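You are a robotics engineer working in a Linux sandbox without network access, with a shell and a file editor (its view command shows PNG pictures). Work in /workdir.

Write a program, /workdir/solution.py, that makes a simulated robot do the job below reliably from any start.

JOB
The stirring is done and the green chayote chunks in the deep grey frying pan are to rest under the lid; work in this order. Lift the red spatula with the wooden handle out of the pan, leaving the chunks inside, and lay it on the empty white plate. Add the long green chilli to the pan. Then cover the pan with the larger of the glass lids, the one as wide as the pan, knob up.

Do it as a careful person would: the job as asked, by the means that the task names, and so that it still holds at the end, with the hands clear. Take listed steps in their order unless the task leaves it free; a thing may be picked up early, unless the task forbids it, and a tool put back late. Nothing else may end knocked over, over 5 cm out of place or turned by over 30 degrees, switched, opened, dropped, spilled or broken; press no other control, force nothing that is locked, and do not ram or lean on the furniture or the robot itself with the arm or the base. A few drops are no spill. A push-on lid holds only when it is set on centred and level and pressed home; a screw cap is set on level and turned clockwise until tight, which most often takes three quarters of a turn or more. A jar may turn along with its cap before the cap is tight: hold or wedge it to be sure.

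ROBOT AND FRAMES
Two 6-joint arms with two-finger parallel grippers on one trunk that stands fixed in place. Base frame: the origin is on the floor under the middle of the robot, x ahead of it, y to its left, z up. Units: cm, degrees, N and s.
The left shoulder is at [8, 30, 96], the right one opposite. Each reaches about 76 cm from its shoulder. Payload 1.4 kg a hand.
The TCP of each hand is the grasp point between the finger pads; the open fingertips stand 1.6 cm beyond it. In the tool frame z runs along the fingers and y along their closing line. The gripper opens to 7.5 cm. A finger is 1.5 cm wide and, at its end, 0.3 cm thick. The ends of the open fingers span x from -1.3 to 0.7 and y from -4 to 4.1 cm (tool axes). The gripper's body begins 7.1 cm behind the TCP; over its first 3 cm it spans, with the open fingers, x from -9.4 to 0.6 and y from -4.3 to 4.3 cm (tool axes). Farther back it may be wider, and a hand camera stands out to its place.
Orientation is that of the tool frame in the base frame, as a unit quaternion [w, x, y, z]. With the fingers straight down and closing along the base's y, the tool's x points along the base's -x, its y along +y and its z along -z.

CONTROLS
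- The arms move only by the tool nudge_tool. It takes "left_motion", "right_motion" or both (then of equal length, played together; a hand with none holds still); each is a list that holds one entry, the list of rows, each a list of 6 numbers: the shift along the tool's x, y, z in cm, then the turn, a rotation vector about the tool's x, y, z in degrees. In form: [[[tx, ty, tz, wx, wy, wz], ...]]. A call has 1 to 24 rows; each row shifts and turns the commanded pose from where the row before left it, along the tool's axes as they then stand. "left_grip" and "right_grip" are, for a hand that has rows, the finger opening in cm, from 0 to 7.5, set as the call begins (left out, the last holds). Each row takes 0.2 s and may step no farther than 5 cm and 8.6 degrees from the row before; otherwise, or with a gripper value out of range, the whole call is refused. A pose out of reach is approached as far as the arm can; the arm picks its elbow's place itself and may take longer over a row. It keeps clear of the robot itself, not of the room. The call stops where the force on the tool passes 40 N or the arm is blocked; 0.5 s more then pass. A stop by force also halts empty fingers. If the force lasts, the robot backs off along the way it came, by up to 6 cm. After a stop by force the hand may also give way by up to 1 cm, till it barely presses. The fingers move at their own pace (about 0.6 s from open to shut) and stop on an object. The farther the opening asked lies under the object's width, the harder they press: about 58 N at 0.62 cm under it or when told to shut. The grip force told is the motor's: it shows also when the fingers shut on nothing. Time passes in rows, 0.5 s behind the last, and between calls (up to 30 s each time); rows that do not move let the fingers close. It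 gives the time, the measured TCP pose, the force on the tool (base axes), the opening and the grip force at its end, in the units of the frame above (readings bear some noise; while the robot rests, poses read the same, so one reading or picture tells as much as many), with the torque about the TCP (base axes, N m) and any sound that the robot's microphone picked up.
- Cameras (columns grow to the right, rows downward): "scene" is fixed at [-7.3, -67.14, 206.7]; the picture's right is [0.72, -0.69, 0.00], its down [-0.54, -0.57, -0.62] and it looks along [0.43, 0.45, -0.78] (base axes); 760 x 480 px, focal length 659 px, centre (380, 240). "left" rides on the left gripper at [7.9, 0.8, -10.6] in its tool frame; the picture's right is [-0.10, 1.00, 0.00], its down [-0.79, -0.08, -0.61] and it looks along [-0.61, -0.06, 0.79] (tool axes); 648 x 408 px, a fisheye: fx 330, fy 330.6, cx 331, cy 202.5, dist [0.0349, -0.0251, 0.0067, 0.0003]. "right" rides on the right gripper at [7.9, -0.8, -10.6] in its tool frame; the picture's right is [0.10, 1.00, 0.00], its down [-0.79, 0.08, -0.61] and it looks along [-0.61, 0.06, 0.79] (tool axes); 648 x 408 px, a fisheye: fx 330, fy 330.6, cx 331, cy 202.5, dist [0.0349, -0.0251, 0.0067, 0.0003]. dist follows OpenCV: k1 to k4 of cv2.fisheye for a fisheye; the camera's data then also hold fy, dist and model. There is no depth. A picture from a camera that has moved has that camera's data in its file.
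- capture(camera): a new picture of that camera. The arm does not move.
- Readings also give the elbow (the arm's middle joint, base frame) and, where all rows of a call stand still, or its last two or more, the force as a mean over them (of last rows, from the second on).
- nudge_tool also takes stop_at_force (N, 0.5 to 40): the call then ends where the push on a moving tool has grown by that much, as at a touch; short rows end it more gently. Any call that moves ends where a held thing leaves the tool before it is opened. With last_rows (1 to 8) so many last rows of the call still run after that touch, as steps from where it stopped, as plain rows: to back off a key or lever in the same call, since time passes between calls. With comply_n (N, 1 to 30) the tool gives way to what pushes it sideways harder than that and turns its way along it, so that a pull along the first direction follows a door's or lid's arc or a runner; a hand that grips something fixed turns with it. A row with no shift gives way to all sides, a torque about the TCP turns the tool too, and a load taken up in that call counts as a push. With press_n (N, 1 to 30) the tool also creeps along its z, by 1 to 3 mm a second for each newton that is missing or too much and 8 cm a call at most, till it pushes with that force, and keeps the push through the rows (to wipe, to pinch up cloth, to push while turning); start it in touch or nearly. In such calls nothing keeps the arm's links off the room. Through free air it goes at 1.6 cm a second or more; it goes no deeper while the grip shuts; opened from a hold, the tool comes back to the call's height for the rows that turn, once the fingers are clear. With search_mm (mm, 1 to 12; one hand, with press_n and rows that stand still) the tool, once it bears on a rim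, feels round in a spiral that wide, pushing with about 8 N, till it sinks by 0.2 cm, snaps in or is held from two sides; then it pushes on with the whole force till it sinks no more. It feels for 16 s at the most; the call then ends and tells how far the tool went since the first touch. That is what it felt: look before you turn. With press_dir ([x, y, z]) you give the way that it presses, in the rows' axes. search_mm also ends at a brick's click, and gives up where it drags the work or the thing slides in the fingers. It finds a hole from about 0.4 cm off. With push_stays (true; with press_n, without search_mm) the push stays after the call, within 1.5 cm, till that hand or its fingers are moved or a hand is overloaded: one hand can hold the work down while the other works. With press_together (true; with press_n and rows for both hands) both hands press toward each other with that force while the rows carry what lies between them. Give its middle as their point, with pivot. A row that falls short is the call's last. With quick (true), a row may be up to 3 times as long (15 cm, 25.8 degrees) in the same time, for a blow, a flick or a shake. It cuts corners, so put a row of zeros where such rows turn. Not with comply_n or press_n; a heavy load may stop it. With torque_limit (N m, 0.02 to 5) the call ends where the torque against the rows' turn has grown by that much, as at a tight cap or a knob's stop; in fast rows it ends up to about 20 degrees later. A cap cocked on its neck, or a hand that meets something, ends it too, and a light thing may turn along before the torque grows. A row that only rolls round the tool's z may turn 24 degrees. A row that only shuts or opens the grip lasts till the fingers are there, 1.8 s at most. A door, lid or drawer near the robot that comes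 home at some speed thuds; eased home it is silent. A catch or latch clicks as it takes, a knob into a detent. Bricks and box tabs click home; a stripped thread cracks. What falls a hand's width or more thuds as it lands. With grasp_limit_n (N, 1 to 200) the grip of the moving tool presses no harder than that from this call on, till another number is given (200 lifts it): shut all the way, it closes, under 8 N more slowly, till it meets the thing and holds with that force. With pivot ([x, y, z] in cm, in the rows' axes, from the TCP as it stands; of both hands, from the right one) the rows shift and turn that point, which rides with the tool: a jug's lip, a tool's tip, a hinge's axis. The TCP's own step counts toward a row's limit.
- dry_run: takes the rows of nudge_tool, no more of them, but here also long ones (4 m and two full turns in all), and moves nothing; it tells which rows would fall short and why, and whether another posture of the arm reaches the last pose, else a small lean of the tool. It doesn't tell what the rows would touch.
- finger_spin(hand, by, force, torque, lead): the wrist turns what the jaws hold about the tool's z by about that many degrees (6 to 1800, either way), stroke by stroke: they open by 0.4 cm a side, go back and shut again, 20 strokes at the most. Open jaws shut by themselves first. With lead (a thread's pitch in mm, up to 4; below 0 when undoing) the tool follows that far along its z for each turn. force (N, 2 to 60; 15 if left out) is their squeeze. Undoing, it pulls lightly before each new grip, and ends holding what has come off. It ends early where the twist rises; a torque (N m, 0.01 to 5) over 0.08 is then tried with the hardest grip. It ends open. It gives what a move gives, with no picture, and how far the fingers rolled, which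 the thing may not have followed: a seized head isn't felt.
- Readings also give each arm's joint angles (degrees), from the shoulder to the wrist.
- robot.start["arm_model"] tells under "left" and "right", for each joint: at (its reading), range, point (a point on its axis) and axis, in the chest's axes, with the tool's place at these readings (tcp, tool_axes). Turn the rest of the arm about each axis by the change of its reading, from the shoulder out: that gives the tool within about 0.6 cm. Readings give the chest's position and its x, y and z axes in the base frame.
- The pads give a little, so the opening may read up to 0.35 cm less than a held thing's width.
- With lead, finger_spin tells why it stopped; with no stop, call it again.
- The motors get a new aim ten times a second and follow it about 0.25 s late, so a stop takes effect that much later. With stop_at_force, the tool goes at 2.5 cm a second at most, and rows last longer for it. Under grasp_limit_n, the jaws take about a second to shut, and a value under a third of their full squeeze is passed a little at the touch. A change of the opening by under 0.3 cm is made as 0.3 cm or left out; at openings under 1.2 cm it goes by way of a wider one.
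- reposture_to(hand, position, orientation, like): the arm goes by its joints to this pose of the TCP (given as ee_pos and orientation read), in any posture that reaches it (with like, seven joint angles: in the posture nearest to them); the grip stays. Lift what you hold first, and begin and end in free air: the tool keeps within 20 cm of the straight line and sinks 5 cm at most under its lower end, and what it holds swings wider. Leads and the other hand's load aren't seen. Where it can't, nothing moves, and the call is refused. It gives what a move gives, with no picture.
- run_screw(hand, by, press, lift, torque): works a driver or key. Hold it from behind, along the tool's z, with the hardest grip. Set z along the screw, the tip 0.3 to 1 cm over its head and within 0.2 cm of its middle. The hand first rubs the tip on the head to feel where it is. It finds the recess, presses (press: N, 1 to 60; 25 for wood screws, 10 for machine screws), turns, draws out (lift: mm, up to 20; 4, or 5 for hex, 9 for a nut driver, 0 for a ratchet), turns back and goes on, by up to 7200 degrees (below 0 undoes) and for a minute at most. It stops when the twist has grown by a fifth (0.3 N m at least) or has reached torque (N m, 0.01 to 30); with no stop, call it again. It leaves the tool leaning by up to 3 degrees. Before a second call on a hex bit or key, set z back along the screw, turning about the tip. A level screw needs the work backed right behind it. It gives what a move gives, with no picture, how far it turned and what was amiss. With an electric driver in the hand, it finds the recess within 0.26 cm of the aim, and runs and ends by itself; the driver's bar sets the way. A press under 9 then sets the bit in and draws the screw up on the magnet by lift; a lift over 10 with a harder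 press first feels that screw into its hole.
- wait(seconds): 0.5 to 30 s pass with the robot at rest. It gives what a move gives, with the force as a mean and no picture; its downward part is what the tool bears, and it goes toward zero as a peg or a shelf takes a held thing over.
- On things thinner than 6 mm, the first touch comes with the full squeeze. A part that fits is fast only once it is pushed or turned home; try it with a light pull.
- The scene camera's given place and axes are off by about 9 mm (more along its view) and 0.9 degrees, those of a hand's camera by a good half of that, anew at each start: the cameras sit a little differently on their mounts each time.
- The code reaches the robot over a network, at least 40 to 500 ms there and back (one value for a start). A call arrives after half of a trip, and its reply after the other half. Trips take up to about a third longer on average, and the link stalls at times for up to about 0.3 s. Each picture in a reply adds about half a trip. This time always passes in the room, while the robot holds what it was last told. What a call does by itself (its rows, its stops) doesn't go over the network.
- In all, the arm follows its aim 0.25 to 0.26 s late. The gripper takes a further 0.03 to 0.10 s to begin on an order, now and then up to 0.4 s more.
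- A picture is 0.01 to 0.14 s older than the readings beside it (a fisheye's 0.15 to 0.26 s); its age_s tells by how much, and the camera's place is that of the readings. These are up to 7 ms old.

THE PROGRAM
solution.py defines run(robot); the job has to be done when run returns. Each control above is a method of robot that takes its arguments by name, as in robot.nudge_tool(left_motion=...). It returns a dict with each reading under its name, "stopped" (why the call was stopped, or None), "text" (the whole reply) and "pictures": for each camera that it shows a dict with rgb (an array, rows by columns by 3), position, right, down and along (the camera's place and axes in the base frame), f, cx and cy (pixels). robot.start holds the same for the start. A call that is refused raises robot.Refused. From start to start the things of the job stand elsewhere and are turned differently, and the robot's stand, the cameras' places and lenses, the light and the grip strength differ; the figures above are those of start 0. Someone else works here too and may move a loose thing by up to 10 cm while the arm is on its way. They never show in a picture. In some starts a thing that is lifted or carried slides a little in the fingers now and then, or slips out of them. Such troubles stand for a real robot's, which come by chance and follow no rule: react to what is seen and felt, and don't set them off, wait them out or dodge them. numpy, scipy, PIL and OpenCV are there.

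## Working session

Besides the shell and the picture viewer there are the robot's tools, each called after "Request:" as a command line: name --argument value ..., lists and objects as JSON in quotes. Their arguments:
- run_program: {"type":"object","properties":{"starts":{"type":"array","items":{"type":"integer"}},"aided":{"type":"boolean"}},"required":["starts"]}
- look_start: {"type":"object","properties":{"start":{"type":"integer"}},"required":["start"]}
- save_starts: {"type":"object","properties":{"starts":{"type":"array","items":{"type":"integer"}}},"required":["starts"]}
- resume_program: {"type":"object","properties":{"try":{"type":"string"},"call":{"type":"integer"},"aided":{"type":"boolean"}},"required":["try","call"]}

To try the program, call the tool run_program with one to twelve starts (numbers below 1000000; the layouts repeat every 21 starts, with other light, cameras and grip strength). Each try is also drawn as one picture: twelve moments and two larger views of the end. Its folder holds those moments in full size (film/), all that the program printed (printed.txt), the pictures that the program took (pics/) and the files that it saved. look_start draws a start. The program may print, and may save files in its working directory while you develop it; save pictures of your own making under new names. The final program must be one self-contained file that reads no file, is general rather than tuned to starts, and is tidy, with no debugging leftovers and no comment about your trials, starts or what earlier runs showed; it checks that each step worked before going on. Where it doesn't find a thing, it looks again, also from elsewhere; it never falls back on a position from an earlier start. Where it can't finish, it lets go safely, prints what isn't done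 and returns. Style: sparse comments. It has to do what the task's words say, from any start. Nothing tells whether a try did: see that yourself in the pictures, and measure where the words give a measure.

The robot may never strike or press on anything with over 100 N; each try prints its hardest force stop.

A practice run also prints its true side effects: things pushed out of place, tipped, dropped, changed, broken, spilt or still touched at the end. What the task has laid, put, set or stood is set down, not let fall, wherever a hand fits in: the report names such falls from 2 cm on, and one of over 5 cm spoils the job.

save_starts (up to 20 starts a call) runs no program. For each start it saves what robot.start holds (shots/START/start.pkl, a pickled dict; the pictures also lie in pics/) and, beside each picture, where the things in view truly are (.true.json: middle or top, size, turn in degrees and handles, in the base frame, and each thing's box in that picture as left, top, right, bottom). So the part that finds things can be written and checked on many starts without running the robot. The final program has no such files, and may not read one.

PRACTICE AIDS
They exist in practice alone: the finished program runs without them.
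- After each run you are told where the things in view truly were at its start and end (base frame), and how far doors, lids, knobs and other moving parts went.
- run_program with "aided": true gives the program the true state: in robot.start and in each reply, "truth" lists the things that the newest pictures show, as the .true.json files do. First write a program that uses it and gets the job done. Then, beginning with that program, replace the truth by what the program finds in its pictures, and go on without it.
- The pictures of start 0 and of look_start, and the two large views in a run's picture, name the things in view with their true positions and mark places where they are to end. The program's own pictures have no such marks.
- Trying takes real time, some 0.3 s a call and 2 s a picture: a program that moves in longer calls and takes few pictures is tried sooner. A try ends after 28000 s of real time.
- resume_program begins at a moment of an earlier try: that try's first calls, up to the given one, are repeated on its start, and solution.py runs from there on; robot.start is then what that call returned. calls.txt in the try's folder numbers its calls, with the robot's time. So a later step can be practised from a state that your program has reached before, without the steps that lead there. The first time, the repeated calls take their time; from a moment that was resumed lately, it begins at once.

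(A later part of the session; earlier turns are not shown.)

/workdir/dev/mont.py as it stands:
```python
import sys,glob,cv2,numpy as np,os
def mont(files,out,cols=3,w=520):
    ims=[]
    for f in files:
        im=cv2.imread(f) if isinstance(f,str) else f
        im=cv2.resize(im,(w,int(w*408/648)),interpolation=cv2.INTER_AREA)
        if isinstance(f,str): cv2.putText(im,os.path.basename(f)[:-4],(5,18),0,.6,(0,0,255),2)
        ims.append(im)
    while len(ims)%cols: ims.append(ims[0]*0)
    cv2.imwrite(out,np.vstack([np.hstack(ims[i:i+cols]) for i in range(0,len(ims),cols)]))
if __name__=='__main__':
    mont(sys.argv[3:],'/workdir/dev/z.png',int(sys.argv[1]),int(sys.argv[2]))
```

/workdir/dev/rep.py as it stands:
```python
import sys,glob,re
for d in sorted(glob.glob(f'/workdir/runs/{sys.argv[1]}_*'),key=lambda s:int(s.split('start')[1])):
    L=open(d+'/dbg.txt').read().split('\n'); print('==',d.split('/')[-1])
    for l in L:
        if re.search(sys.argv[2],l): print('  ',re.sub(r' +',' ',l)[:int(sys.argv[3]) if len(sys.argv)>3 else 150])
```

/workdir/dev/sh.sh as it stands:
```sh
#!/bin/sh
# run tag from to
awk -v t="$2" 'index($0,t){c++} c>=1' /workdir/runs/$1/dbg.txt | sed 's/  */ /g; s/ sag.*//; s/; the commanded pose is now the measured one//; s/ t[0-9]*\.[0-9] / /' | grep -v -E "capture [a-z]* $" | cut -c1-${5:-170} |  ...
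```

Request:
run_program --starts '[17,22,21,23,24,27,28,30,31,32,33,34]' --aided true

```text
start 17: the program ran to its end; ended at 336 s after 189 calls; force stops 0; side effects: none; picture: runs/014_start17/film.png
truly, at the start (base frame, cm): red silicone spatula middle [47.9, 5.3, 97.0], turned -90.0 degrees; side plate middle [49.5, -42.8, 91.0], turned 41.0 degrees; chilli middle [45.0, -17.0, 91.1], turned 0.0 degrees; deep frying pan middle [55.7, 7.4, 95.1], turned 35.0 degrees; glass pan lid middle [49.0, 35.0, 93.7], turned -90.0 degrees; chayote chunk middle [43.0, 11.4, 92.1], turned 172.0 degrees; chayote chunk middle [41.9, 9.1, 92.3], turned 171.0 degrees; chayote chunk middle [40.5, 6.8, 91.9], turned 171.0 degrees; chayote chunk middle [47.1, 12.9, 92.0], turned 171.0 degrees; chayote chunk middle [45.2, 10.1, 92.4], turned 171.0 degrees; chayote chunk middle [37.7, 4.2, 92.0], turned 171.0 degrees; chayote chunk middle [39.1, 4.9, 92.1], turned 172.0 degrees; chayote chunk middle [43.8, 6.1, 92.2], turned 171.0 degrees; chayote chunk middle [41.8, 4.7, 91.8], turned 171.0 degrees; chayote chunk middle [37.3, 1.4, 92.0], turned 174.0 degrees; chayote chunk middle [40.7, 2.8, 92.1], turned 174.0 degrees
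truly, at the end (base frame, cm): red silicone spatula middle [51.9, -43.8, 92.6], turned 160.0 degrees; side plate middle [49.5, -42.8, 91.0], turned 41.0 degrees; chilli middle [46.1, 4.0, 93.1], turned 23.0 degrees; deep frying pan middle [55.8, 7.3, 95.1], turned 35.0 degrees; glass pan lid middle [47.9, 1.7, 101.6], turned -131.0 degrees; chayote chunk middle [43.1, 11.4, 92.0], turned 172.0 degrees; chayote chunk middle [42.0, 9.1, 92.2], turned 171.0 degrees; chayote chunk middle [47.2, 12.8, 91.9], turned 171.0 degrees; chayote chunk middle [41.9, -6.6, 92.1], turned 172.0 degrees; chayote chunk middle [40.6, 6.8, 91.9], turned 171.0 degrees; chayote chunk middle [45.2, 10.1, 92.3], turned 171.0 degrees; chayote chunk middle [46.6, -7.8, 92.2], turned 170.0 degrees; chayote chunk middle [39.2, 4.9, 92.1], turned 172.0 degrees; chayote chunk middle [40.6, -3.9, 91.7], turned 171.0 degrees; chayote chunk middle [37.7, 4.2, 91.9], turned 170.0 degrees; chayote chunk middle [38.2, -2.8, 92.4], turned 173.0 degrees
truly, parts that move: middle burner knob turns from 0 (shut) to 170 (open) degrees: 0 at the start, 0 to 0 on the way, 0 at the end; left burner knob turns from 0 (shut) to 170 (open) degrees: 0 at the start, 0 to 0 on the way, 0 at the end; right burner knob turns from 0 (shut) to 170 (open) degrees: 0 at the start, 0 to 0 on the way, 0 at the end; kitchen scale tare button slides from 0 (shut) to 2 (open) mm: -0 at the start, -0 to -0 on the way, -0 at the end
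The spatula is on the plate, the chilli is in the pan and the lid is on.

start 22: the program ran to its end; ended at 350 s after 203 calls; force stops 0; side effects: none; picture: runs/014_start22/film.png
truly, at the start (base frame, cm): red silicone spatula middle [47.9, 5.3, 97.0], turned -90.0 degrees; side plate middle [46.8, -42.3, 91.0], turned -72.0 degrees; chilli middle [45.0, -17.0, 91.1], turned 0.0 degrees; deep frying pan middle [55.7, 7.4, 95.1], turned 35.0 degrees; glass pan lid middle [49.0, 35.0, 93.7], turned -90.0 degrees; chayote chunk middle [43.0, 11.4, 92.1], turned 172.0 degrees; chayote chunk middle [41.9, 9.1, 92.3], turned 171.0 degrees; chayote chunk middle [47.1, 12.9, 92.0], turned 171.0 degrees; chayote chunk middle [40.5, 6.8, 91.9], turned 171.0 degrees; chayote chunk middle [45.2, 10.1, 92.4], turned 171.0 degrees; chayote chunk middle [39.1, 4.9, 92.1], turned 172.0 degrees; chayote chunk middle [37.7, 4.2, 92.0], turned 171.0 degrees; chayote chunk middle [43.8, 6.1, 92.2], turned 171.0 degrees; chayote chunk middle [41.8, 4.7, 91.8], turned 171.0 degrees; chayote chunk middle [37.3, 1.4, 92.0], turned 174.0 degrees; chayote chunk middle [40.7, 2.8, 92.1], turned 174.0 degrees
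truly, at the end (base frame, cm): red silicone spatula middle [48.4, -44.3, 92.6], turned 131.0 degrees; side plate middle [46.8, -42.3, 91.0], turned -72.0 degrees; chilli middle [43.9, -1.3, 94.2], turned 36.0 degrees; deep frying pan middle [55.8, 7.2, 95.1], turned 35.0 degrees; glass pan lid middle [47.8, 1.7, 101.6], turned -139.0 degrees; chayote chunk middle [43.1, 11.3, 92.0], turned 172.0 degrees; chayote chunk middle [42.0, 9.1, 92.2], turned 171.0 degrees; chayote chunk middle [47.2, 12.7, 91.9], turned 171.0 degrees; chayote chunk middle [40.6, 6.8, 91.9], turned 171.0 degrees; chayote chunk middle [45.2, 10.0, 92.3], turned 171.0 degrees; chayote chunk middle [41.8, -6.5, 92.0], turned 172.0 degrees; chayote chunk middle [39.1, 4.9, 92.1], turned 173.0 degrees; chayote chunk middle [37.7, 4.2, 91.9], turned 170.0 degrees; chayote chunk middle [49.4, 11.8, 91.9], turned 172.0 degrees; chayote chunk middle [43.8, 6.1, 92.2], turned 171.0 degrees; chayote chunk middle [46.7, -7.8, 92.1], turned 169.0 degrees
truly, parts that move: middle burner knob turns from 0 (shut) to 170 (open) degrees: 0 at the start, 0 to 0 on the way, 0 at the end; left burner knob turns from 0 (shut) to 170 (open) degrees: 0 at the start, 0 to 0 on the way, 0 at the end; right burner knob turns from 0 (shut) to 170 (open) degrees: 0 at the start, 0 to 0 on the way, 0 at the end; kitchen scale tare button slides from 0 (shut) to 2 (open) mm: -0 at the start, -0 to -0 on the way, -0 at the end
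The spatula is on the plate, the chilli is in the pan and the lid is on.

start 21: the program ran to its end; ended at 384 s after 200 calls; force stops 0; side effects: none; picture: runs/014_start21/film.png
truly, at the start (base frame, cm): red silicone spatula middle [52.9, 10.3, 97.0], turned -90.0 degrees; side plate middle [52.6, -35.6, 91.0], turned 30.0 degrees; chilli middle [50.0, -12.0, 91.1], turned 0.0 degrees; deep frying pan middle [60.7, 12.4, 95.1], turned 35.0 degrees; glass pan lid middle [54.0, 40.0, 93.7], turned -90.0 degrees; chayote chunk middle [48.0, 16.4, 92.1], turned 172.0 degrees; chayote chunk middle [46.9, 14.1, 92.3], turned 171.0 degrees; chayote chunk middle [45.5, 11.8, 91.9], turned 171.0 degrees; chayote chunk middle [42.7, 9.2, 92.0], turned 171.0 degrees; chayote chunk middle [44.1, 9.9, 92.1], turned 172.0 degrees; chayote chunk middle [52.1, 17.9, 92.0], turned 171.0 degrees; chayote chunk middle [50.2, 15.1, 92.4], turned 171.0 degrees; chayote chunk middle [46.8, 9.7, 91.8], turned 171.0 degrees; chayote chunk middle [42.3, 6.4, 92.0], turned 174.0 degrees; chayote chunk middle [48.8, 11.1, 92.2], turned 171.0 degrees; chayote chunk middle [45.7, 7.8, 92.1], turned 174.0 degrees
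truly, at the end (base frame, cm): red silicone spatula middle [54.9, -35.2, 92.6], turned -177.0 degrees; side plate middle [52.6, -35.6, 91.0], turned 30.0 degrees; chilli middle [47.9, 3.1, 93.9], turned 93.0 degrees; deep frying pan middle [60.8, 12.3, 95.1], turned 35.0 degrees; glass pan lid middle [53.0, 6.9, 101.2], turned -122.0 degrees; chayote chunk middle [48.1, 16.4, 92.0], turned 172.0 degrees; chayote chunk middle [47.0, 14.1, 92.2], turned 171.0 degrees; chayote chunk middle [45.6, 11.8, 91.9], turned 171.0 degrees; chayote chunk middle [42.7, 9.2, 91.9], turned 170.0 degrees; chayote chunk middle [44.1, 9.9, 92.1], turned 172.0 degrees; chayote chunk middle [52.2, 17.8, 91.9], turned 171.0 degrees; chayote chunk middle [50.2, 15.1, 92.3], turned 171.0 degrees; chayote chunk middle [42.3, 6.4, 92.0], turned 174.0 degrees; chayote chunk middle [46.9, 9.6, 91.8], turned 171.0 degrees; chayote chunk middle [48.9, 11.1, 92.2], turned 171.0 degrees; chayote chunk middle [45.8, 7.8, 92.1], turned 174.0 degrees
truly, parts that move: middle burner knob turns from 0 (shut) to 170 (open) degrees: 0 at the start, 0 to 0 on the way, 0 at the end; left burner knob turns from 0 (shut) to 170 (open) degrees: 0 at the start, 0 to 0 on the way, 0 at the end; right burner knob turns from 0 (shut) to 170 (open) degrees: 0 at the start, 0 to 0 on the way, 0 at the end; kitchen scale tare button slides from 0 (shut) to 2 (open) mm: -0 at the start, -0 to -0 on the way, -0 at the end
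The spatula is on the plate, the chilli is in the pan and the lid is on.

start 23: the program ran to its end; ended at 332 s after 185 calls; force stops 0; side effects: none; picture: runs/014_start23/film.png
truly, at the start (base frame, cm): red silicone spatula middle [52.9, 5.3, 97.0], turned -90.0 degrees; side plate middle [54.6, -40.9, 91.0], turned 4.0 degrees; chilli middle [50.0, -17.0, 91.1], turned 0.0 degrees; deep frying pan middle [60.7, 7.4, 95.1], turned 35.0 degrees; glass pan lid middle [54.0, 35.0, 93.7], turned -90.0 degrees; chayote chunk middle [48.0, 11.4, 92.1], turned 172.0 degrees; chayote chunk middle [46.9, 9.1, 92.3], turned 171.0 degrees; chayote chunk middle [45.5, 6.8, 91.9], turned 171.0 degrees; chayote chunk middle [52.1, 12.9, 92.0], turned 171.0 degrees; chayote chunk middle [42.7, 4.2, 92.0], turned 171.0 degrees; chayote chunk middle [50.2, 10.1, 92.4], turned 171.0 degrees; chayote chunk middle [44.1, 4.9, 92.1], turned 172.0 degrees; chayote chunk middle [46.9, -6.6, 92.1], turned 172.0 degrees; chayote chunk middle [48.8, 6.1, 92.2], turned 171.0 degrees; chayote chunk middle [46.8, 4.7, 91.8], turned 171.0 degrees; chayote chunk middle [54.3, 11.9, 91.9], turned 172.0 degrees
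truly, at the end (base frame, cm): red silicone spatula middle [57.7, -41.0, 92.6], turned 172.0 degrees; side plate middle [54.6, -40.9, 91.0], turned 4.0 degrees; chilli middle [49.0, -0.5, 94.4], turned 31.0 degrees; deep frying pan middle [60.8, 7.3, 95.1], turned 35.0 degrees; glass pan lid middle [53.3, 1.8, 101.6], turned -127.0 degrees; chayote chunk middle [48.1, 11.4, 92.0], turned 172.0 degrees; chayote chunk middle [46.9, -6.6, 92.1], turned 172.0 degrees; chayote chunk middle [47.0, 9.1, 92.2], turned 171.0 degrees; chayote chunk middle [45.6, 6.8, 91.9], turned 171.0 degrees; chayote chunk middle [52.2, 12.8, 91.9], turned 171.0 degrees; chayote chunk middle [43.2, -2.8, 92.4], turned 173.0 degrees; chayote chunk middle [45.6, -3.9, 91.7], turned 171.0 degrees; chayote chunk middle [42.7, 4.2, 91.9], turned 170.0 degrees; chayote chunk middle [44.2, 4.9, 92.1], turned 172.0 degrees; chayote chunk middle [50.2, 10.1, 92.3], turned 171.0 degrees; chayote chunk middle [51.6, -7.8, 92.2], turned 170.0 degrees
truly, parts that move: middle burner knob turns from 0 (shut) to 170 (open) degrees: 0 at the start, 0 to 0 on the way, 0 at the end; left burner knob turns from 0 (shut) to 170 (open) degrees: 0 at the start, 0 to 0 on the way, 0 at the end; right burner knob turns from 0 (shut) to 170 (open) degrees: 0 at the start, 0 to 0 on the way, 0 at the end; kitchen scale tare button slides from 0 (shut) to 2 (open) mm: -0 at the start, -0 to -0 on the way, -0 at the end
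The spatula is on the plate, the chilli is in the pan and the lid is on.

start 24: the program ran to its end; ended at 470 s after 270 calls; force stops 0; side effects: none; picture: runs/014_start24/film.png
truly, at the start (base frame, cm): red silicone spatula middle [57.9, 0.3, 97.0], turned -90.0 degrees; side plate middle [57.1, -40.2, 91.0], turned 37.0 degrees; chilli middle [55.0, -22.0, 91.1], turned 0.0 degrees; deep frying pan middle [65.7, 2.4, 95.1], turned 35.0 degrees; glass pan lid middle [59.0, 30.0, 93.7], turned -90.0 degrees; chayote chunk middle [51.9, -11.6, 92.1], turned 172.0 degrees; chayote chunk middle [50.5, -8.9, 91.7], turned 171.0 degrees; chayote chunk middle [48.2, -7.8, 92.4], turned 173.0 degrees; chayote chunk middle [56.7, -12.8, 92.2], turned 170.0 degrees; chayote chunk middle [54.0, -8.9, 91.7], turned 173.0 degrees; chayote chunk middle [59.4, -13.1, 92.0], turned 167.0 degrees; chayote chunk middle [56.8, -9.7, 91.8], turned 172.0 degrees; chayote chunk middle [53.3, -7.0, 91.7], turned 171.0 degrees; chayote chunk middle [50.8, -4.8, 91.7], turned 172.0 degrees; chayote chunk middle [53.0, 6.4, 92.1], turned 172.0 degrees; chayote chunk middle [47.3, -3.6, 92.0], turned 174.0 degrees
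truly, at the end (base frame, cm): red silicone spatula middle [58.7, -41.8, 92.4], turned 130.0 degrees; side plate middle [57.1, -40.2, 91.0], turned 37.0 degrees; chilli middle [53.4, -3.8, 92.4], turned 12.0 degrees; deep frying pan middle [65.8, 2.3, 95.1], turned 35.0 degrees; glass pan lid middle [58.0, -3.0, 101.2], turned -122.0 degrees; chayote chunk middle [51.9, -11.6, 92.1], turned 172.0 degrees; chayote chunk middle [48.2, -7.8, 92.4], turned 173.0 degrees; chayote chunk middle [50.5, -8.9, 91.7], turned 171.0 degrees
truly, parts that move: middle burner knob turns from 0 (shut) to 170 (open) degrees: 0 at the start, 0 to 0 on the way, 0 at the end; left burner knob turns from 0 (shut) to 170 (open) degrees: 0 at the start, 0 to 0 on the way, 0 at the end; kitchen scale tare button slides from 0 (shut) to 2 (open) mm: -0 at the start, -0 to -0 on the way, -0 at the end
Trying again: stopped in row 17 (right hand): the held thing left the tool; the commanded pose is now the measured one
Trying again: stopped in row 6 (right hand): the held thing left the tool; the commanded pose is now the measured one
Trying again: stopped in row 5 (left hand): the arm was blocked; the commanded pose is now the measured one
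The spatula is on the plate, the chilli is in the pan and the lid is on.

start 27: the program ran to its end; ended at 349 s after 190 calls; force stops 0; side effects: none; picture: runs/014_start27/film.png
truly, at the start (base frame, cm): red silicone spatula middle [52.9, 0.3, 97.0], turned -90.0 degrees; side plate middle [59.2, -43.8, 91.0], turned 170.0 degrees; chilli middle [50.0, -22.0, 91.1], turned 0.0 degrees; deep frying pan middle [60.7, 2.4, 95.1], turned 35.0 degrees; glass pan lid middle [54.0, 30.0, 93.7], turned -90.0 degrees; chayote chunk middle [46.9, -11.6, 92.1], turned 172.0 degrees; chayote chunk middle [43.2, -7.8, 92.4], turned 173.0 degrees; chayote chunk middle [49.0, -8.9, 91.7], turned 173.0 degrees; chayote chunk middle [48.3, -7.0, 91.7], turned 171.0 degrees; chayote chunk middle [42.3, -3.6, 92.0], turned 174.0 degrees; chayote chunk middle [45.8, -4.8, 91.7], turned 172.0 degrees; chayote chunk middle [48.0, 6.4, 92.1], turned 172.0 degrees; chayote chunk middle [52.1, 7.9, 92.0], turned 171.0 degrees; chayote chunk middle [46.9, 4.1, 92.3], turned 171.0 degrees; chayote chunk middle [45.7, -2.2, 92.1], turned 174.0 degrees; chayote chunk middle [50.5, -5.4, 91.9], turned 171.0 degrees
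truly, at the end (base frame, cm): red silicone spatula middle [61.7, -45.4, 92.6], turned 152.0 degrees; side plate middle [59.2, -43.8, 91.0], turned 170.0 degrees; chilli middle [49.6, -3.7, 93.1], turned 11.0 degrees; deep frying pan middle [60.8, 2.3, 95.1], turned 35.0 degrees; glass pan lid middle [52.9, -3.3, 101.6], turned -125.0 degrees; chayote chunk middle [46.9, -11.6, 92.1], turned 172.0 degrees; chayote chunk middle [43.2, -7.8, 92.4], turned 173.0 degrees; chayote chunk middle [45.6, -8.9, 91.7], turned 171.0 degrees; chayote chunk middle [51.7, -12.9, 92.2], turned 167.0 degrees; chayote chunk middle [49.0, -8.9, 91.7], turned 172.0 degrees; chayote chunk middle [42.3, -3.6, 92.0], turned 174.0 degrees; chayote chunk middle [54.4, -13.1, 91.9], turned 165.0 degrees; chayote chunk middle [45.8, -4.8, 91.7], turned 172.0 degrees; chayote chunk middle [48.3, -7.0, 91.7], turned 171.0 degrees; chayote chunk middle [48.1, 6.4, 92.0], turned 172.0 degrees; chayote chunk middle [51.9, -9.9, 91.8], turned 172.0 degrees
truly, parts that move: middle burner knob turns from 0 (shut) to 170 (open) degrees: 0 at the start, 0 to 0 on the way, 0 at the end; left burner knob turns from 0 (shut) to 170 (open) degrees: 0 at the start, 0 to 0 on the way, 0 at the end; right burner knob turns from 0 (shut) to 170 (open) degrees: 0 at the start, 0 to 0 on the way, 0 at the end; kitchen scale tare button slides from 0 (shut) to 2 (open) mm: -0 at the start, -0 to -0 on the way, -0 at the end
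The spatula is on the plate, the chilli is in the pan and the lid is on.

start 28: the program ran to its end; ended at 318 s after 185 calls; force stops 0; side effects: none; picture: runs/014_start28/film.png
truly, at the start (base frame, cm): red silicone spatula middle [57.9, 5.3, 97.0], turned -90.0 degrees; side plate middle [58.7, -41.3, 91.0], turned -79.0 degrees; chilli middle [55.0, -17.0, 91.1], turned 0.0 degrees; deep frying pan middle [65.7, 7.4, 95.1], turned 35.0 degrees; glass pan lid middle [59.0, 35.0, 93.7], turned -90.0 degrees; chayote chunk middle [53.0, 11.4, 92.1], turned 172.0 degrees; chayote chunk middle [57.1, 12.9, 92.0], turned 171.0 degrees; chayote chunk middle [51.9, 9.1, 92.3], turned 171.0 degrees; chayote chunk middle [50.5, 6.8, 91.9], turned 171.0 degrees; chayote chunk middle [55.2, 10.1, 92.4], turned 171.0 degrees; chayote chunk middle [49.1, 4.9, 92.1], turned 172.0 degrees; chayote chunk middle [51.9, -6.6, 92.1], turned 172.0 degrees; chayote chunk middle [47.7, 4.2, 92.0], turned 171.0 degrees; chayote chunk middle [59.3, 11.9, 91.9], turned 172.0 degrees; chayote chunk middle [53.8, 6.1, 92.2], turned 171.0 degrees; chayote chunk middle [51.8, 4.7, 91.8], turned 171.0 degrees
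truly, at the end (base frame, cm): red silicone spatula middle [61.5, -41.0, 92.6], turned -176.0 degrees; side plate middle [58.7, -41.3, 91.0], turned -79.0 degrees; chilli middle [53.1, -0.9, 94.1], turned -7.0 degrees; deep frying pan middle [65.8, 7.3, 95.1], turned 35.0 degrees; glass pan lid middle [58.0, 1.9, 101.2], turned -124.0 degrees; chayote chunk middle [53.1, 11.4, 92.0], turned 172.0 degrees; chayote chunk middle [52.0, 9.1, 92.2], turned 171.0 degrees; chayote chunk middle [50.6, 6.8, 91.9], turned 171.0 degrees; chayote chunk middle [47.7, 4.2, 91.9], turned 170.0 degrees; chayote chunk middle [49.1, 4.9, 92.1], turned 172.0 degrees; chayote chunk middle [57.2, 12.8, 91.9], turned 171.0 degrees
truly, parts that move: middle burner knob turns from 0 (shut) to 170 (open) degrees: 0 at the start, 0 to 0 on the way, 0 at the end; left burner knob turns from 0 (shut) to 170 (open) degrees: 0 at the start, 0 to 0 on the way, 0 at the end; right burner knob turns from 0 (shut) to 170 (open) degrees: 0 at the start, 0 to 0 on the way, 0 at the end; kitchen scale tare button slides from 0 (shut) to 2 (open) mm: -0 at the start, -0 to -0 on the way, -0 at the end
The spatula is on the plate, the chilli is in the pan and the lid is on.

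start 30: the program ran to its end; ended at 321 s after 186 calls; force stops 0; side effects: none; picture: runs/014_start30/film.png
truly, at the start (base frame, cm): red silicone spatula middle [47.9, 5.3, 97.0], turned -90.0 degrees; side plate middle [47.7, -34.8, 91.0], turned 159.0 degrees; chilli middle [45.0, -17.0, 91.1], turned 0.0 degrees; deep frying pan middle [55.7, 7.4, 95.1], turned 35.0 degrees; glass pan lid middle [49.0, 35.0, 93.7], turned -90.0 degrees; chayote chunk middle [43.0, 11.4, 92.1], turned 172.0 degrees; chayote chunk middle [41.9, 9.1, 92.3], turned 171.0 degrees; chayote chunk middle [47.1, 12.9, 92.0], turned 171.0 degrees; chayote chunk middle [40.5, 6.8, 91.9], turned 171.0 degrees; chayote chunk middle [45.2, 10.1, 92.4], turned 171.0 degrees; chayote chunk middle [39.1, 4.9, 92.1], turned 172.0 degrees; chayote chunk middle [37.7, 4.2, 92.0], turned 171.0 degrees; chayote chunk middle [43.8, 6.1, 92.2], turned 171.0 degrees; chayote chunk middle [49.3, 11.9, 91.9], turned 172.0 degrees; chayote chunk middle [41.8, 4.7, 91.8], turned 171.0 degrees; chayote chunk middle [37.3, 1.4, 92.0], turned 174.0 degrees
truly, at the end (base frame, cm): red silicone spatula middle [49.4, -37.0, 92.6], turned 131.0 degrees; side plate middle [47.7, -34.8, 91.0], turned 159.0 degrees; chilli middle [43.5, -1.5, 94.1], turned 35.0 degrees; deep frying pan middle [55.8, 7.3, 95.1], turned 35.0 degrees; glass pan lid middle [48.0, 2.0, 101.2], turned -131.0 degrees; chayote chunk middle [43.0, 11.4, 92.0], turned 172.0 degrees; chayote chunk middle [47.2, 12.8, 91.9], turned 171.0 degrees; chayote chunk middle [42.0, 9.1, 92.2], turned 171.0 degrees; chayote chunk middle [45.2, 10.1, 92.3], turned 171.0 degrees; chayote chunk middle [40.6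, 6.8, 91.9], turned 171.0 degrees; chayote chunk middle [39.1, 4.9, 92.1], turned 172.0 degrees; chayote chunk middle [37.7, 4.2, 91.9], turned 171.0 degrees; chayote chunk middle [49.4, 11.9, 91.9], turned 172.0 degrees; chayote chunk middle [45.0, 7.1, 91.5], turned 171.0 degrees; chayote chunk middle [43.8, 6.1, 92.2], turned 171.0 degrees; chayote chunk middle [41.9, -6.6, 92.1], turned 172.0 degrees
truly, parts that move: middle burner knob turns from 0 (shut) to 170 (open) degrees: 0 at the start, 0 to 0 on the way, 0 at the end; left burner knob turns from 0 (shut) to 170 (open) degrees: 0 at the start, 0 to 0 on the way, 0 at the end; kitchen scale tare button slides from 0 (shut) to 2 (open) mm: -0 at the start, -0 to -0 on the way, -0 at the end
The spatula is on the plate, the chilli is in the pan and the lid is on.

start 31: the program ran to its end; ended at 336 s after 187 calls; force stops 0; side effects: none; picture: runs/014_start31/film.png
truly, at the start (base frame, cm): red silicone spatula middle [52.9, 5.3, 97.0], turned -90.0 degrees; side plate middle [57.3, -36.6, 91.0], turned -170.0 degrees; chilli middle [50.0, -17.0, 91.1], turned 0.0 degrees; deep frying pan middle [60.7, 7.4, 95.1], turned 35.0 degrees; glass pan lid middle [54.0, 35.0, 93.7], turned -90.0 degrees; chayote chunk middle [48.0, 11.4, 92.1], turned 172.0 degrees; chayote chunk middle [46.9, 9.1, 92.3], turned 171.0 degrees; chayote chunk middle [52.1, 12.9, 92.0], turned 171.0 degrees; chayote chunk middle [45.5, 6.8, 91.9], turned 171.0 degrees; chayote chunk middle [50.2, 10.1, 92.4], turned 171.0 degrees; chayote chunk middle [42.7, 4.2, 92.0], turned 171.0 degrees; chayote chunk middle [44.1, 4.9, 92.1], turned 172.0 degrees; chayote chunk middle [46.9, -6.6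, 92.1], turned 172.0 degrees; chayote chunk middle [54.3, 11.9, 91.9], turned 172.0 degrees; chayote chunk middle [48.8, 6.1, 92.2], turned 171.0 degrees; chayote chunk middle [46.8, 4.7, 91.8], turned 171.0 degrees
truly, at the end (base frame, cm): red silicone spatula middle [59.6, -37.9, 92.6], turned 151.0 degrees; side plate middle [57.3, -36.6, 91.0], turned -170.0 degrees; chilli middle [48.7, 1.1, 92.3], turned 9.0 degrees; deep frying pan middle [60.8, 7.3, 95.1], turned 35.0 degrees; glass pan lid middle [53.4, 1.7, 101.6], turned -127.0 degrees; chayote chunk middle [48.1, 11.2, 92.0], turned 172.0 degrees; chayote chunk middle [47.0, 9.0, 92.2], turned 171.0 degrees; chayote chunk middle [45.6, 6.7, 91.9], turned 171.0 degrees; chayote chunk middle [52.2, 12.7, 91.8], turned 171.0 degrees; chayote chunk middle [42.7, 4.2, 91.9], turned 171.0 degrees; chayote chunk middle [44.2, 4.9, 92.1], turned 173.0 degrees; chayote chunk middle [50.2, 9.9, 92.3], turned 171.0 degrees; chayote chunk middle [46.9, -6.6, 92.1], turned 172.0 degrees; chayote chunk middle [43.3, -2.9, 92.4], turned 173.0 degrees; chayote chunk middle [45.6, -3.9, 91.7], turned 171.0 degrees; chayote chunk middle [42.3, 1.4, 92.0], turned 174.0 degrees
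truly, parts that move: middle burner knob turns from 0 (shut) to 170 (open) degrees: 0 at the start, 0 to 0 on the way, 0 at the end; left burner knob turns from 0 (shut) to 170 (open) degrees: 0 at the start, 0 to 0 on the way, 0 at the end; right burner knob turns from 0 (shut) to 170 (open) degrees: 0 at the start, 0 to 0 on the way, 0 at the end; kitchen scale tare button slides from 0 (shut) to 2 (open) mm: -0 at the start, -0 to -0 on the way, -0 at the end
The spatula is on the plate, the chilli is in the pan and the lid is on.

start 32: the program ran to its end; ended at 379 s after 212 calls; force stops 0; side effects: none; picture: runs/014_start32/film.png
truly, at the start (base frame, cm): red silicone spatula middle [57.9, 5.3, 97.0], turned -90.0 degrees; side plate middle [62.2, -39.7, 91.0], turned -103.0 degrees; chilli middle [55.0, -17.0, 91.1], turned 0.0 degrees; deep frying pan middle [65.7, 7.4, 95.1], turned 35.0 degrees; glass pan lid middle [59.0, 35.0, 93.7], turned -90.0 degrees; chayote chunk middle [53.0, 11.4, 92.1], turned 172.0 degrees; chayote chunk middle [57.1, 12.9, 92.0], turned 171.0 degrees; chayote chunk middle [51.9, 9.1, 92.3], turned 171.0 degrees; chayote chunk middle [55.2, 10.1, 92.4], turned 171.0 degrees; chayote chunk middle [50.5, 6.8, 91.9], turned 171.0 degrees; chayote chunk middle [49.1, 4.9, 92.1], turned 172.0 degrees; chayote chunk middle [47.7, 4.2, 92.0], turned 171.0 degrees; chayote chunk middle [51.9, -6.6, 92.1], turned 172.0 degrees; chayote chunk middle [53.8, 6.1, 92.2], turned 171.0 degrees; chayote chunk middle [51.8, 4.7, 91.8], turned 171.0 degrees; chayote chunk middle [61.4, 12.1, 91.9], turned 170.0 degrees
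truly, at the end (base frame, cm): red silicone spatula middle [63.9, -37.6, 92.6], turned -157.0 degrees; side plate middle [62.2, -39.7, 91.0], turned -103.0 degrees; chilli middle [52.5, -2.0, 94.0], turned 81.0 degrees; deep frying pan middle [65.8, 7.3, 95.1], turned 35.0 degrees; glass pan lid middle [58.0, 1.9, 101.2], turned -124.0 degrees; chayote chunk middle [53.1, 11.4, 92.0], turned 172.0 degrees; chayote chunk middle [52.0, 9.1, 92.2], turned 171.0 degrees; chayote chunk middle [50.6, 6.8, 91.9], turned 171.0 degrees; chayote chunk middle [47.7, 4.2, 91.9], turned 170.0 degrees; chayote chunk middle [51.9, -6.6, 92.1], turned 172.0 degrees; chayote chunk middle [49.1, 4.9, 92.1], turned 172.0 degrees
truly, parts that move: middle burner knob turns from 0 (shut) to 170 (open) degrees: 0 at the start, 0 to 0 on the way, 0 at the end; left burner knob turns from 0 (shut) to 170 (open) degrees: 0 at the start, 0 to 0 on the way, 0 at the end; right burner knob turns from 0 (shut) to 170 (open) degrees: 0 at the start, 0 to 0 on the way, 0 at the end; kitchen scale tare button slides from 0 (shut) to 2 (open) mm: -0 at the start, -0 to -0 on the way, -0 at the end
Trying again: stopped in row 10 (left hand): the held thing left the tool; the commanded pose is now the measured one
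The spatula is on the plate, the chilli is in the pan and the lid is on.

start 33: the program ran to its end; ended at 462 s after 194 calls; force stops 0; side effects: none; picture: runs/014_start33/film.png
truly, at the start (base frame, cm): red silicone spatula middle [52.9, 10.3, 97.0], turned -90.0 degrees; side plate middle [58.4, -36.4, 91.0], turned 90.0 degrees; chilli middle [50.0, -12.0, 91.1], turned 0.0 degrees; deep frying pan middle [60.7, 12.4, 95.1], turned 35.0 degrees; glass pan lid middle [54.0, 40.0, 93.7], turned -90.0 degrees; chayote chunk middle [48.0, 16.4, 92.1], turned 172.0 degrees; chayote chunk middle [46.9, 14.1, 92.3], turned 171.0 degrees; chayote chunk middle [45.5, 11.8, 91.9], turned 171.0 degrees; chayote chunk middle [42.7, 9.2, 92.0], turned 171.0 degrees; chayote chunk middle [44.1, 9.9, 92.1], turned 172.0 degrees; chayote chunk middle [52.1, 17.9, 92.0], turned 171.0 degrees; chayote chunk middle [50.2, 15.1, 92.4], turned 171.0 degrees; chayote chunk middle [46.8, 9.7, 91.8], turned 171.0 degrees; chayote chunk middle [42.3, 6.4, 92.0], turned 174.0 degrees; chayote chunk middle [48.8, 11.1, 92.2], turned 171.0 degrees; chayote chunk middle [45.7, 7.8, 92.1], turned 174.0 degrees
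truly, at the end (base frame, cm): red silicone spatula middle [52.9, 10.3, 97.0], turned -90.0 degrees; side plate middle [58.4, -36.4, 91.0], turned 90.0 degrees; chilli middle [50.0, -12.0, 91.1], turned 0.0 degrees; deep frying pan middle [60.7, 12.4, 95.1], turned 35.0 degrees; glass pan lid middle [54.0, 40.0, 93.7], turned -90.0 degrees; chayote chunk middle [48.0, 16.4, 92.1], turned 172.0 degrees; chayote chunk middle [46.9, 14.1, 92.3], turned 171.0 degrees; chayote chunk middle [45.5, 11.8, 91.9], turned 171.0 degrees; chayote chunk middle [42.7, 9.2, 92.0], turned 171.0 degrees; chayote chunk middle [44.1, 9.9, 92.1], turned 172.0 degrees; chayote chunk middle [52.1, 17.9, 92.0], turned 171.0 degrees; chayote chunk middle [50.2, 15.1, 92.4], turned 171.0 degrees; chayote chunk middle [42.3, 6.4, 92.0], turned 174.0 degrees; chayote chunk middle [46.8, 9.7, 91.8], turned 171.0 degrees; chayote chunk middle [48.8, 11.1, 92.2], turned 171.0 degrees; chayote chunk middle [50.0, 12.2, 91.5], turned 171.0 degrees
Trying again: the right arm fell short
Trying again: the right arm fell short
Trying again: the right arm fell short
Trying again: the right arm fell short
Trying again: the right arm fell short
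Trying again: the right arm fell short
Trying again: the right arm fell short
Trying again: the right arm fell short
Not done: lay the spatula on the plate; add the chilli to the pan; cover the pan with the large lid (the right arm fell short).

start 34: the program ran to its end; ended at 374 s after 203 calls; force stops 0; side effects: none; picture: runs/014_start34/film.png
truly, at the start (base frame, cm): red silicone spatula middle [47.9, 5.3, 97.0], turned -90.0 degrees; side plate middle [48.6, -37.9, 91.0], turned 58.0 degrees; chilli middle [45.0, -17.0, 91.1], turned 0.0 degrees; deep frying pan middle [55.7, 7.4, 95.1], turned 35.0 degrees; glass pan lid middle [49.0, 35.0, 93.7], turned -90.0 degrees; chayote chunk middle [43.0, 11.4, 92.1], turned 172.0 degrees; chayote chunk middle [41.9, 9.1, 92.3], turned 171.0 degrees; chayote chunk middle [40.5, 6.8, 91.9], turned 171.0 degrees; chayote chunk middle [47.1, 12.9, 92.0], turned 171.0 degrees; chayote chunk middle [45.2, 10.1, 92.4], turned 171.0 degrees; chayote chunk middle [37.7, 4.2, 92.0], turned 171.0 degrees; chayote chunk middle [39.1, 4.9, 92.1], turned 172.0 degrees; chayote chunk middle [43.8, 6.1, 92.2], turned 171.0 degrees; chayote chunk middle [41.8, 4.7, 91.8], turned 171.0 degrees; chayote chunk middle [49.3, 11.9, 91.9], turned 172.0 degrees; chayote chunk middle [37.3, 1.4, 92.0], turned 174.0 degrees
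truly, at the end (base frame, cm): red silicone spatula middle [52.1, -39.0, 92.6], turned 171.0 degrees; side plate middle [48.6, -37.9, 91.0], turned 58.0 degrees; chilli middle [46.6, 2.4, 93.8], turned 28.0 degrees; deep frying pan middle [55.8, 7.3, 95.1], turned 35.0 degrees; glass pan lid middle [47.9, 2.0, 101.5], turned -135.0 degrees; chayote chunk middle [43.1, 11.4, 92.0], turned 172.0 degrees; chayote chunk middle [47.2, 12.8, 91.9], turned 171.0 degrees; chayote chunk middle [42.0, 9.1, 92.2], turned 171.0 degrees; chayote chunk middle [45.2, 10.1, 92.3], turned 171.0 degrees; chayote chunk middle [40.6, 6.8, 91.9], turned 171.0 degrees; chayote chunk middle [41.9, -6.6, 92.1], turned 172.0 degrees; chayote chunk middle [39.1, 4.9, 92.1], turned 172.0 degrees; chayote chunk middle [37.7, 4.2, 91.9], turned 170.0 degrees; chayote chunk middle [49.4, 11.9, 91.9], turned 172.0 degrees; chayote chunk middle [46.6, -7.8, 92.2], turned 169.0 degrees; chayote chunk middle [43.9, 6.1, 92.2], turned 171.0 degrees
truly, parts that move: middle burner knob turns from 0 (shut) to 170 (open) degrees: 0 at the start, 0 to 0 on the way, 0 at the end; left burner knob turns from 0 (shut) to 170 (open) degrees: 0 at the start, 0 to 0 on the way, 0 at the end; right burner knob turns from 0 (shut) to 170 (open) degrees: 0 at the start, 0 to 0 on the way, 0 at the end; kitchen scale tare button slides from 0 (shut) to 2 (open) mm: -0 at the start, -0 to -0 on the way, -0 at the end
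The spatula is on the plate, the chilli is in the pan and the lid is on.
```

```bash
cd /workdir && sh dev/sh.sh 014_start33 'FIND pan' 1 40 260; echo; python dev/rep.py 014 'SHOWN|EXC (reach|take|carry|lower|let)' 110
```

```text
FIND pan lllllllrrrrrrr [53.01 6.69 90.12 36. 0. ] score 0.47 err [ 0.01 -0.32 0.12 1. 0. ]
PAN_HAS_MOVED False [53.01 6.69 90.12 36. 0. ]
FIND plate lllllllrrrrrrr [54.07 37.31 90.12 0. 0. ] score 0.34 err [-4.33 73.72 0.12 0. 0. ]
FIND lid lllllllrrrrrrr [53.82 39.5 91.12 0. 0. ] score 0.29 err [-0.18 -0.5 1.12 0. 0. ]
FIND chilli lllllllrrrrrrr [ 51.13 -12.13 90.68 0.96 2.92] score 0.49 err [ 0.13 -0.13 -0.42 0.96 2.92]
FIND spatula lllllllrrrrrrr [53.01 7.33 96.67 89.64 11.53] score 0.81 err [ 0.14 -0.02 0.19 0.31 1.52]
> move_spatula
 #51 r17 [44.01, 16.3, 110.33] F [-8 -7 -5] g 7.49 0 
 #54 r7 [28.82, 26.1, 110.12] F [2 2 1] g 7.49 0 
 #57 r24 [51.84, 8.07, 105.11] F [-4 -3 -3] g 7.49 0 
 #58 r4 [54.87, 6.47, 106.68] F [4 3 3] g 7.49 0 
FIND plate rrr [60.76 57.5 90.12 0. 0. ] score 0.26 err [ 2.36 93.9 0.12 0. 0. ]
FIND plate s [55.38 42. 90.12 0. 0. ] score 0.4 err [-3.02 78.41 0.12 0. 0. ]
 #62 r8 [41.26, 22.44, 109.19] F [-4 -8 -2] g 7.49 0 
 #65 r24 [27.22, 28.27, 105.11] F [-4 -2 -1] g 7.49 0 
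 #66 r6 [28.08, 29.52, 106.74] F [-2 -3 0] g 7.49 0 right hand out of reach, approached as far as the arm can: row 4 (row 4: the arm would meet the other arm; short by 0.4 cm and 7.0 degrees) 
EXC move_spatula Mishap('the right arm fell short')
> recover
 #67 r24 [27.54, -32.83, 118.09] F [1 0 5] g 7.49 0 
 #68 r1 [26.74, -33.17, 117.87] F [1 3 0] g 7.49 0 
> move_spatula
 #69 r17 [44.3, 16.51, 109.84] F [-10 -8 -6] g 7.49 0 
 #72 r7 [28.92, 25.94, 109.93] F [ -2 -11 -6] g 7.49 0 
 #75 r24 [51.82, 7.99, 105.01] F [-3 0 -3] g 7.49 0 
 #76 r4 [54.85, 6.41, 106.55] F [-1 1 0] g 7.49 0 
FIND plate rrr [61.13 57.31 90.12 0. 0. ] score 0.26 err [ 2.73 93.71 0.12 0. 0. ]
FIND plate s [55.5 42. 90.12 0. 0. ] score 0.4 err [-2.9 78.4 0.12 0. 0. ]
 #80 r8 [41.4, 22.69, 109.16] F [-3 -9 -4] g 7.49 0 
 #83 r24 [27.3, 28.34, 105.1] F [-3 0 -2] g 7.49 0 
 #84 r6 [28.3, 29.19, 106.27] F [1 5 3] g 7.49 0 right hand out of reach, approached as far as the arm can: row 3 (row 3: the arm would meet the other arm; short by 0.4 cm and 6.0 degrees) 
EXC move_spatula Mishap('the right arm fell short')
> recover
 #85 r24 [27.77, -32.73, 118.12] F [2 3 3] g 7.49 0 
 #86 r1 [27.0, -33.07, 117.93] F [0 1 3] g 7.49 0 
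> move_spatula
 #87 r17 [44.3, 16.24, 110.02] F [-10 -9 -5] g 7.49 0 
 #90 r7 [29.09, 26.14, 110.45] F [ -3 -14 -6] g 7.49 0 
 #93 r24 [51.63, 8.08, 104.78] F [-7 -4 -5] g 7.49 0 
 #94 r4 [54.67, 6.4, 106.25] F [-1 1 -3] g 7.49 0 
FIND plate rrr [61.01 57.88 90.12 0. 0. ] score 0.25 err [ 2.61 94.28 0.12 0. 0. ]

== 014_start17
   SHOWN spatula True [-0.12 0.69] 0.89
   SHOWN spatula True [-0.06 0.75] 0.89
   SHOWN plate True [0.19 0. ] 0.5
   SHOWN chilli True [0.31 0.38] 0.77
   SHOWN chilli True [0.5 0.38] 0.87
   SHOWN lid True [ 0.12 -0.12] 0.67
   SHOWN lid True [-0.75 -0.19] 0.4
== 014_start21
   SHOWN spatula True [-0.19 1.07] 0.89
   SHOWN spatula True [0. 0.62] 0.86
   SHOWN plate True [0.12 0.06] 0.37
   SHOWN chilli True [0.12 0.31] 0.89
   SHOWN chilli True [0.38 0.31] 0.89
   SHOWN lid False [-0.12 -0.75] 0.18
   SHOWN lid True [ 0.19 -0. ] 0.56
   SHOWN lid True [-0.69 -0.06] 0.32
== 014_start22
   SHOWN spatula True [0.06 0.06] 0.83
   SHOWN spatula True [0.19 0.31] 0.86
   SHOWN plate False [ 1.63 -1.26] 0.2
   SHOWN chilli True [0.06 0.06] 0.78
   SHOWN chilli True [0.12 0. ] 0.85
   SHOWN lid False [-0.31 -0.32] 0.15
   SHOWN lid True [0.38 0.25] 0.68
   SHOWN lid True [-0.31 0. ] 0.37
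== 014_start23
   SHOWN spatula True [0.25 0.75] 0.85
   SHOWN spatula True [0.06 1.12] 0.86
   SHOWN plate True [0.12 0.12] 0.5
   SHOWN chilli True [0.19 0.07] 0.89
   SHOWN chilli True [0.31 0.12] 0.88
   SHOWN lid True [0.19 0.06] 0.45
   SHOWN lid True [1.38 0.25] 0.35
== 014_start24
   SHOWN spatula True [0.12 0.94] 0.89
   SHOWN spatula True [0.19 0.38] 0.87
   EXC carry Mishap('stopped in row 17 (right hand): the held thing left the tool; the commanded pose is now the 
   SHOWN spatula True [0.94 1.07] 0.85
   SHOWN spatula True [0.94 1.38] 0.69
   EXC carry Mishap('stopped in row 6 (right hand): the held thing left the tool; the commanded pose is now the m
   SHOWN spatula False [-0.25 -0.07] 0.63
   SHOWN plate True [0. 0.81] 0.32
   SHOWN chilli True [0.75 0.75] 0.56
   SHOWN chilli True [-0.31 -0.18] 0.72
   SHOWN lid True [0. 0.] 0.33
   SHOWN lid True [0.25 0.06] 0.45
== 014_start27
   SHOWN spatula True [-0.19 -0.3 ] 0.83
   SHOWN spatula True [-0.19 0.38] 0.88
   SHOWN plate False [0.25 0.12] 0.28
   SHOWN chilli True [0.25 0.19] 0.78
   SHOWN chilli True [0.56 0.18] 0.83
   SHOWN lid True [-0.06 0.06] 0.35
   SHOWN lid True [-0.56 0.18] 0.46
== 014_start28
   SHOWN spatula True [-0.12 1. ] 0.89
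   SHOWN spatula True [0.12 0.56] 0.87
   SHOWN plate True [0. 0.06] 0.34
   SHOWN chilli True [0.5 0.07] 0.62
   SHOWN chilli True [1.18 0.06] 0.81
   SHOWN lid True [0.38 0.12] 0.43
   SHOWN lid True [-1. 0.19] 0.44
== 014_start30
   SHOWN spatula True [-0.19 -0.31] 0.71
   SHOWN spatula True [0.06 0.62] 0.87
   SHOWN plate False [ 0.25 -0.19] 0.1
   SHOWN chilli True [0.44 0.12] 0.78
   SHOWN chilli True [0.94 0.18] 0.89
   SHOWN lid True [0.25 0. ] 0.67
   SHOWN lid True [-0.38 -0.06] 0.4
== 014_start31
   SHOWN spatula True [-0.19 0.5 ] 0.87
   SHOWN spatula True [0.06 0.56] 0.89
   SHOWN plate True [0.06 0.06] 0.45
   SHOWN chilli True [0.12 0.12] 0.89
   SHOWN chilli True [0.45 0.07] 0.86
   SHOWN lid True [ 0.38 -0. ] 0.59
   SHOWN lid True [-0.37 -0. ] 0.35
== 014_start32
   SHOWN spatula True [-0.06 1.19] 0.89
   SHOWN spatula True [0. 0.19] 0.87
   SHOWN plate True [-0.44 -0.38] 0.49
   SHOWN chilli True [0.12 0.06] 0.89
   SHOWN chilli True [0.5 0.12] 0.85
   SHOWN lid True [0.62 0.06] 0.4
   SHOWN lid True [-0.87 0. ] 0.46
   EXC carry Mishap('stopped in row 10 (left hand): the held thing left the tool; the commanded pose is now the m
   SHOWN lid True [0.81 0. ] 0.41
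   SHOWN lid True [-0.13 0.06] 0.45
== 014_start33
== 014_start34
   SHOWN spatula True [0.12 0.56] 0.87
   SHOWN spatula True [0.06 1.12] 0.87
   SHOWN plate False [ 1.12 -0.75] 0.31
   SHOWN plate True [-0.69 0.75] 0.41
   SHOWN chilli True [0.31 0.12] 0.78
   SHOWN chilli True [0.57 0.07] 0.85
   SHOWN lid False [-1.81 -1.81] 0.32
   SHOWN lid True [ 0.31 -0.06] 0.65
   SHOWN lid True [ 0.5 -0.06] 0.44
```

```bash
cd /workdir && cat dev/pics.py dev/data.py && ls dev && python dev/pics.py 4 480 014_start33:0-50
```

```text
import sys,pickle; sys.path.insert(0,'/workdir/dev')
import cv2,numpy as np
from mont import mont
# usage: pics.py cols width run:a-b[:cams] ...
ims=[]
for a in sys.argv[3:]:
    run,rg,*c=a.split(':'); lo,hi=map(int,rg.split('-')); log=pickle.load(open(f'/workdir/runs/{run}/log.pkl','rb'))
    for n,(name,kw,r) in enumerate(log):
        if name=='capture' and lo<=n<=hi and (not c or kw['camera'][0] in c[0]):
            im=np.array(r['pictures'][kw['camera']]['rgb'],np.uint8)[...,::-1].copy(); cv2.putText(im,f'{run[4:]} #{n}',(5,25),0,.8,(0,0,255),2); ims.append(im)
mont(ims,'/workdir/dev/z.png',int(sys.argv[1]),int(sys.argv[2]))
import sys,pickle,glob,os,types
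import numpy as np, cv2
np.set_printoptions(linewidth=200,suppress=True,precision=2)
S=types.ModuleType('S'); sys.modules['S']=S
for f in ('a_core','b_see'):
    p=f'/workdir/src/{f}.py'
    if os.path.exists(p): exec(compile(open(p).read(),p,'exec'),S.__dict__)
globals().update({k:v for k,v in S.__dict__.items() if not k.startswith('__')})
def short(r):
    return {t['name'].split()[-1]: t for t in r if 'chunk' not in t['name'] and 'foot_top_z' in t and 'yaw' in t}
def panc(T): t=T['pan']; return at_height(np.array(t['centre'])-9.4*heading(t['yaw']),90)
def load(run,ncal=13):
    log=pickle.load(open(f'/workdir/runs/{run}/log.pkl','rb'))
    rb=types.SimpleNamespace(start=log[0][2]); arms={s:Arm(rb,s) for s in('left','right')}
    T=short(rb.start.get('truth',[])); V=[]
    for n,(name,kw,r) in enumerate(log):
        if n==0: continue
        T={**T,**short(r.get('truth',[]))}
        if name=='capture':
            c=kw['camera']; v=View(r['pictures'][c],arms.get(c)); v.T=T; v.n=n; v.cam=c; V.append(v)
        elif 'left_ee_pos' in r:
            for a in arms.values(): a.read(r)
    for v in V[::-1]:
        T={**T,**v.T}; v.T=T
    H=[v for v in V if v.arm]
    cf=f'/workdir/runs/{run}/cal.pkl'
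    keys=('joint_offsets','mount_turn','shift','camera_to_tips')
    if not os.path.exists(cf):
        calibrate(list(arms.values()),H[:ncal]); pickle.dump({s:{k:getattr(a,k) for k in keys} for s,a in arms.items()},open(cf,'wb'))
    for s,d in pickle.load(open(cf,'rb')).items(): arms[s].__dict__.update(d)
    for v in H: v.relocate()
    return V,arms
def shot(i):
    s=pickle.load(open(f'/workdir/shots/{i}/start.pkl','rb')); v=View(s['pictures']['scene']); T={}
    for f in glob.glob(f'/workdir/shots/{i}/pics/*.true.json'):
        d=__import__('json').load(open(f)); T.update(short(d if isinstance(d,list) else d['things']))
    v.T=T; return v
RUNS=['006_start0','007_start20','008_start1','008_start3','008_start4']
sys.path.insert(0,'/workdir/dev')
from mont import mont
def true(T,name):
    if name=='pan': return np.r_[panc(T),T['pan']['yaw'],0]
    t=T[name]; c=np.array(t['centre'])
    if name in('plate','lid'): return np.r_[c[:2],t['foot_top_z'][0],0,0]
    if name=='spatula':
        d=unit(np.array(t['handles'][0])-c); return np.r_[c-3*d,yaw_of(d),np.degrees(np.arcsin(d[2]))]
    return np.r_[c+heading(t['yaw']),t['yaw'],0]
def err(f,T,name):
    e=f-true(T,name); e[3]=(e[3]+180)%360-180; return e
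def tagged(run,tag,nth=0):
    """views taken just before the nth dbg line that starts with tag"""
    L=open(f'/workdir/runs/{run}/dbg.txt').read().split('\n'); i=[k for k,l in enumerate(L) if l.startswith(tag)][nth]
    return [int(l.split()[0][1:]) for l in L[:i] if l.startswith('  #') and ' capture ' in l]
V.pkl
ba.py
base.py
c1.py
c2.py
c3.py
c4.py
c5.py
c6.py
c7.py
caltest.py
cam.py
data.py
e1.py
e2.py
e3.py
e4.py
ed.py
fr.pkl
fric.py
gauge.npy
greys.pkl
k.py
k2.py
k3.py
k4.py
k5.py
k6.py
kin.py
m0.png
m12.png
m18.png
m6.png
map.pkl
model.py
model2.py
model3.py
mont.py
pics.py
reach.py
reach2.py
rep.py
sag.py
sh.sh
t1.py
t2.py
t3.py
t4.py
tips.py
z.png
z1.png
```

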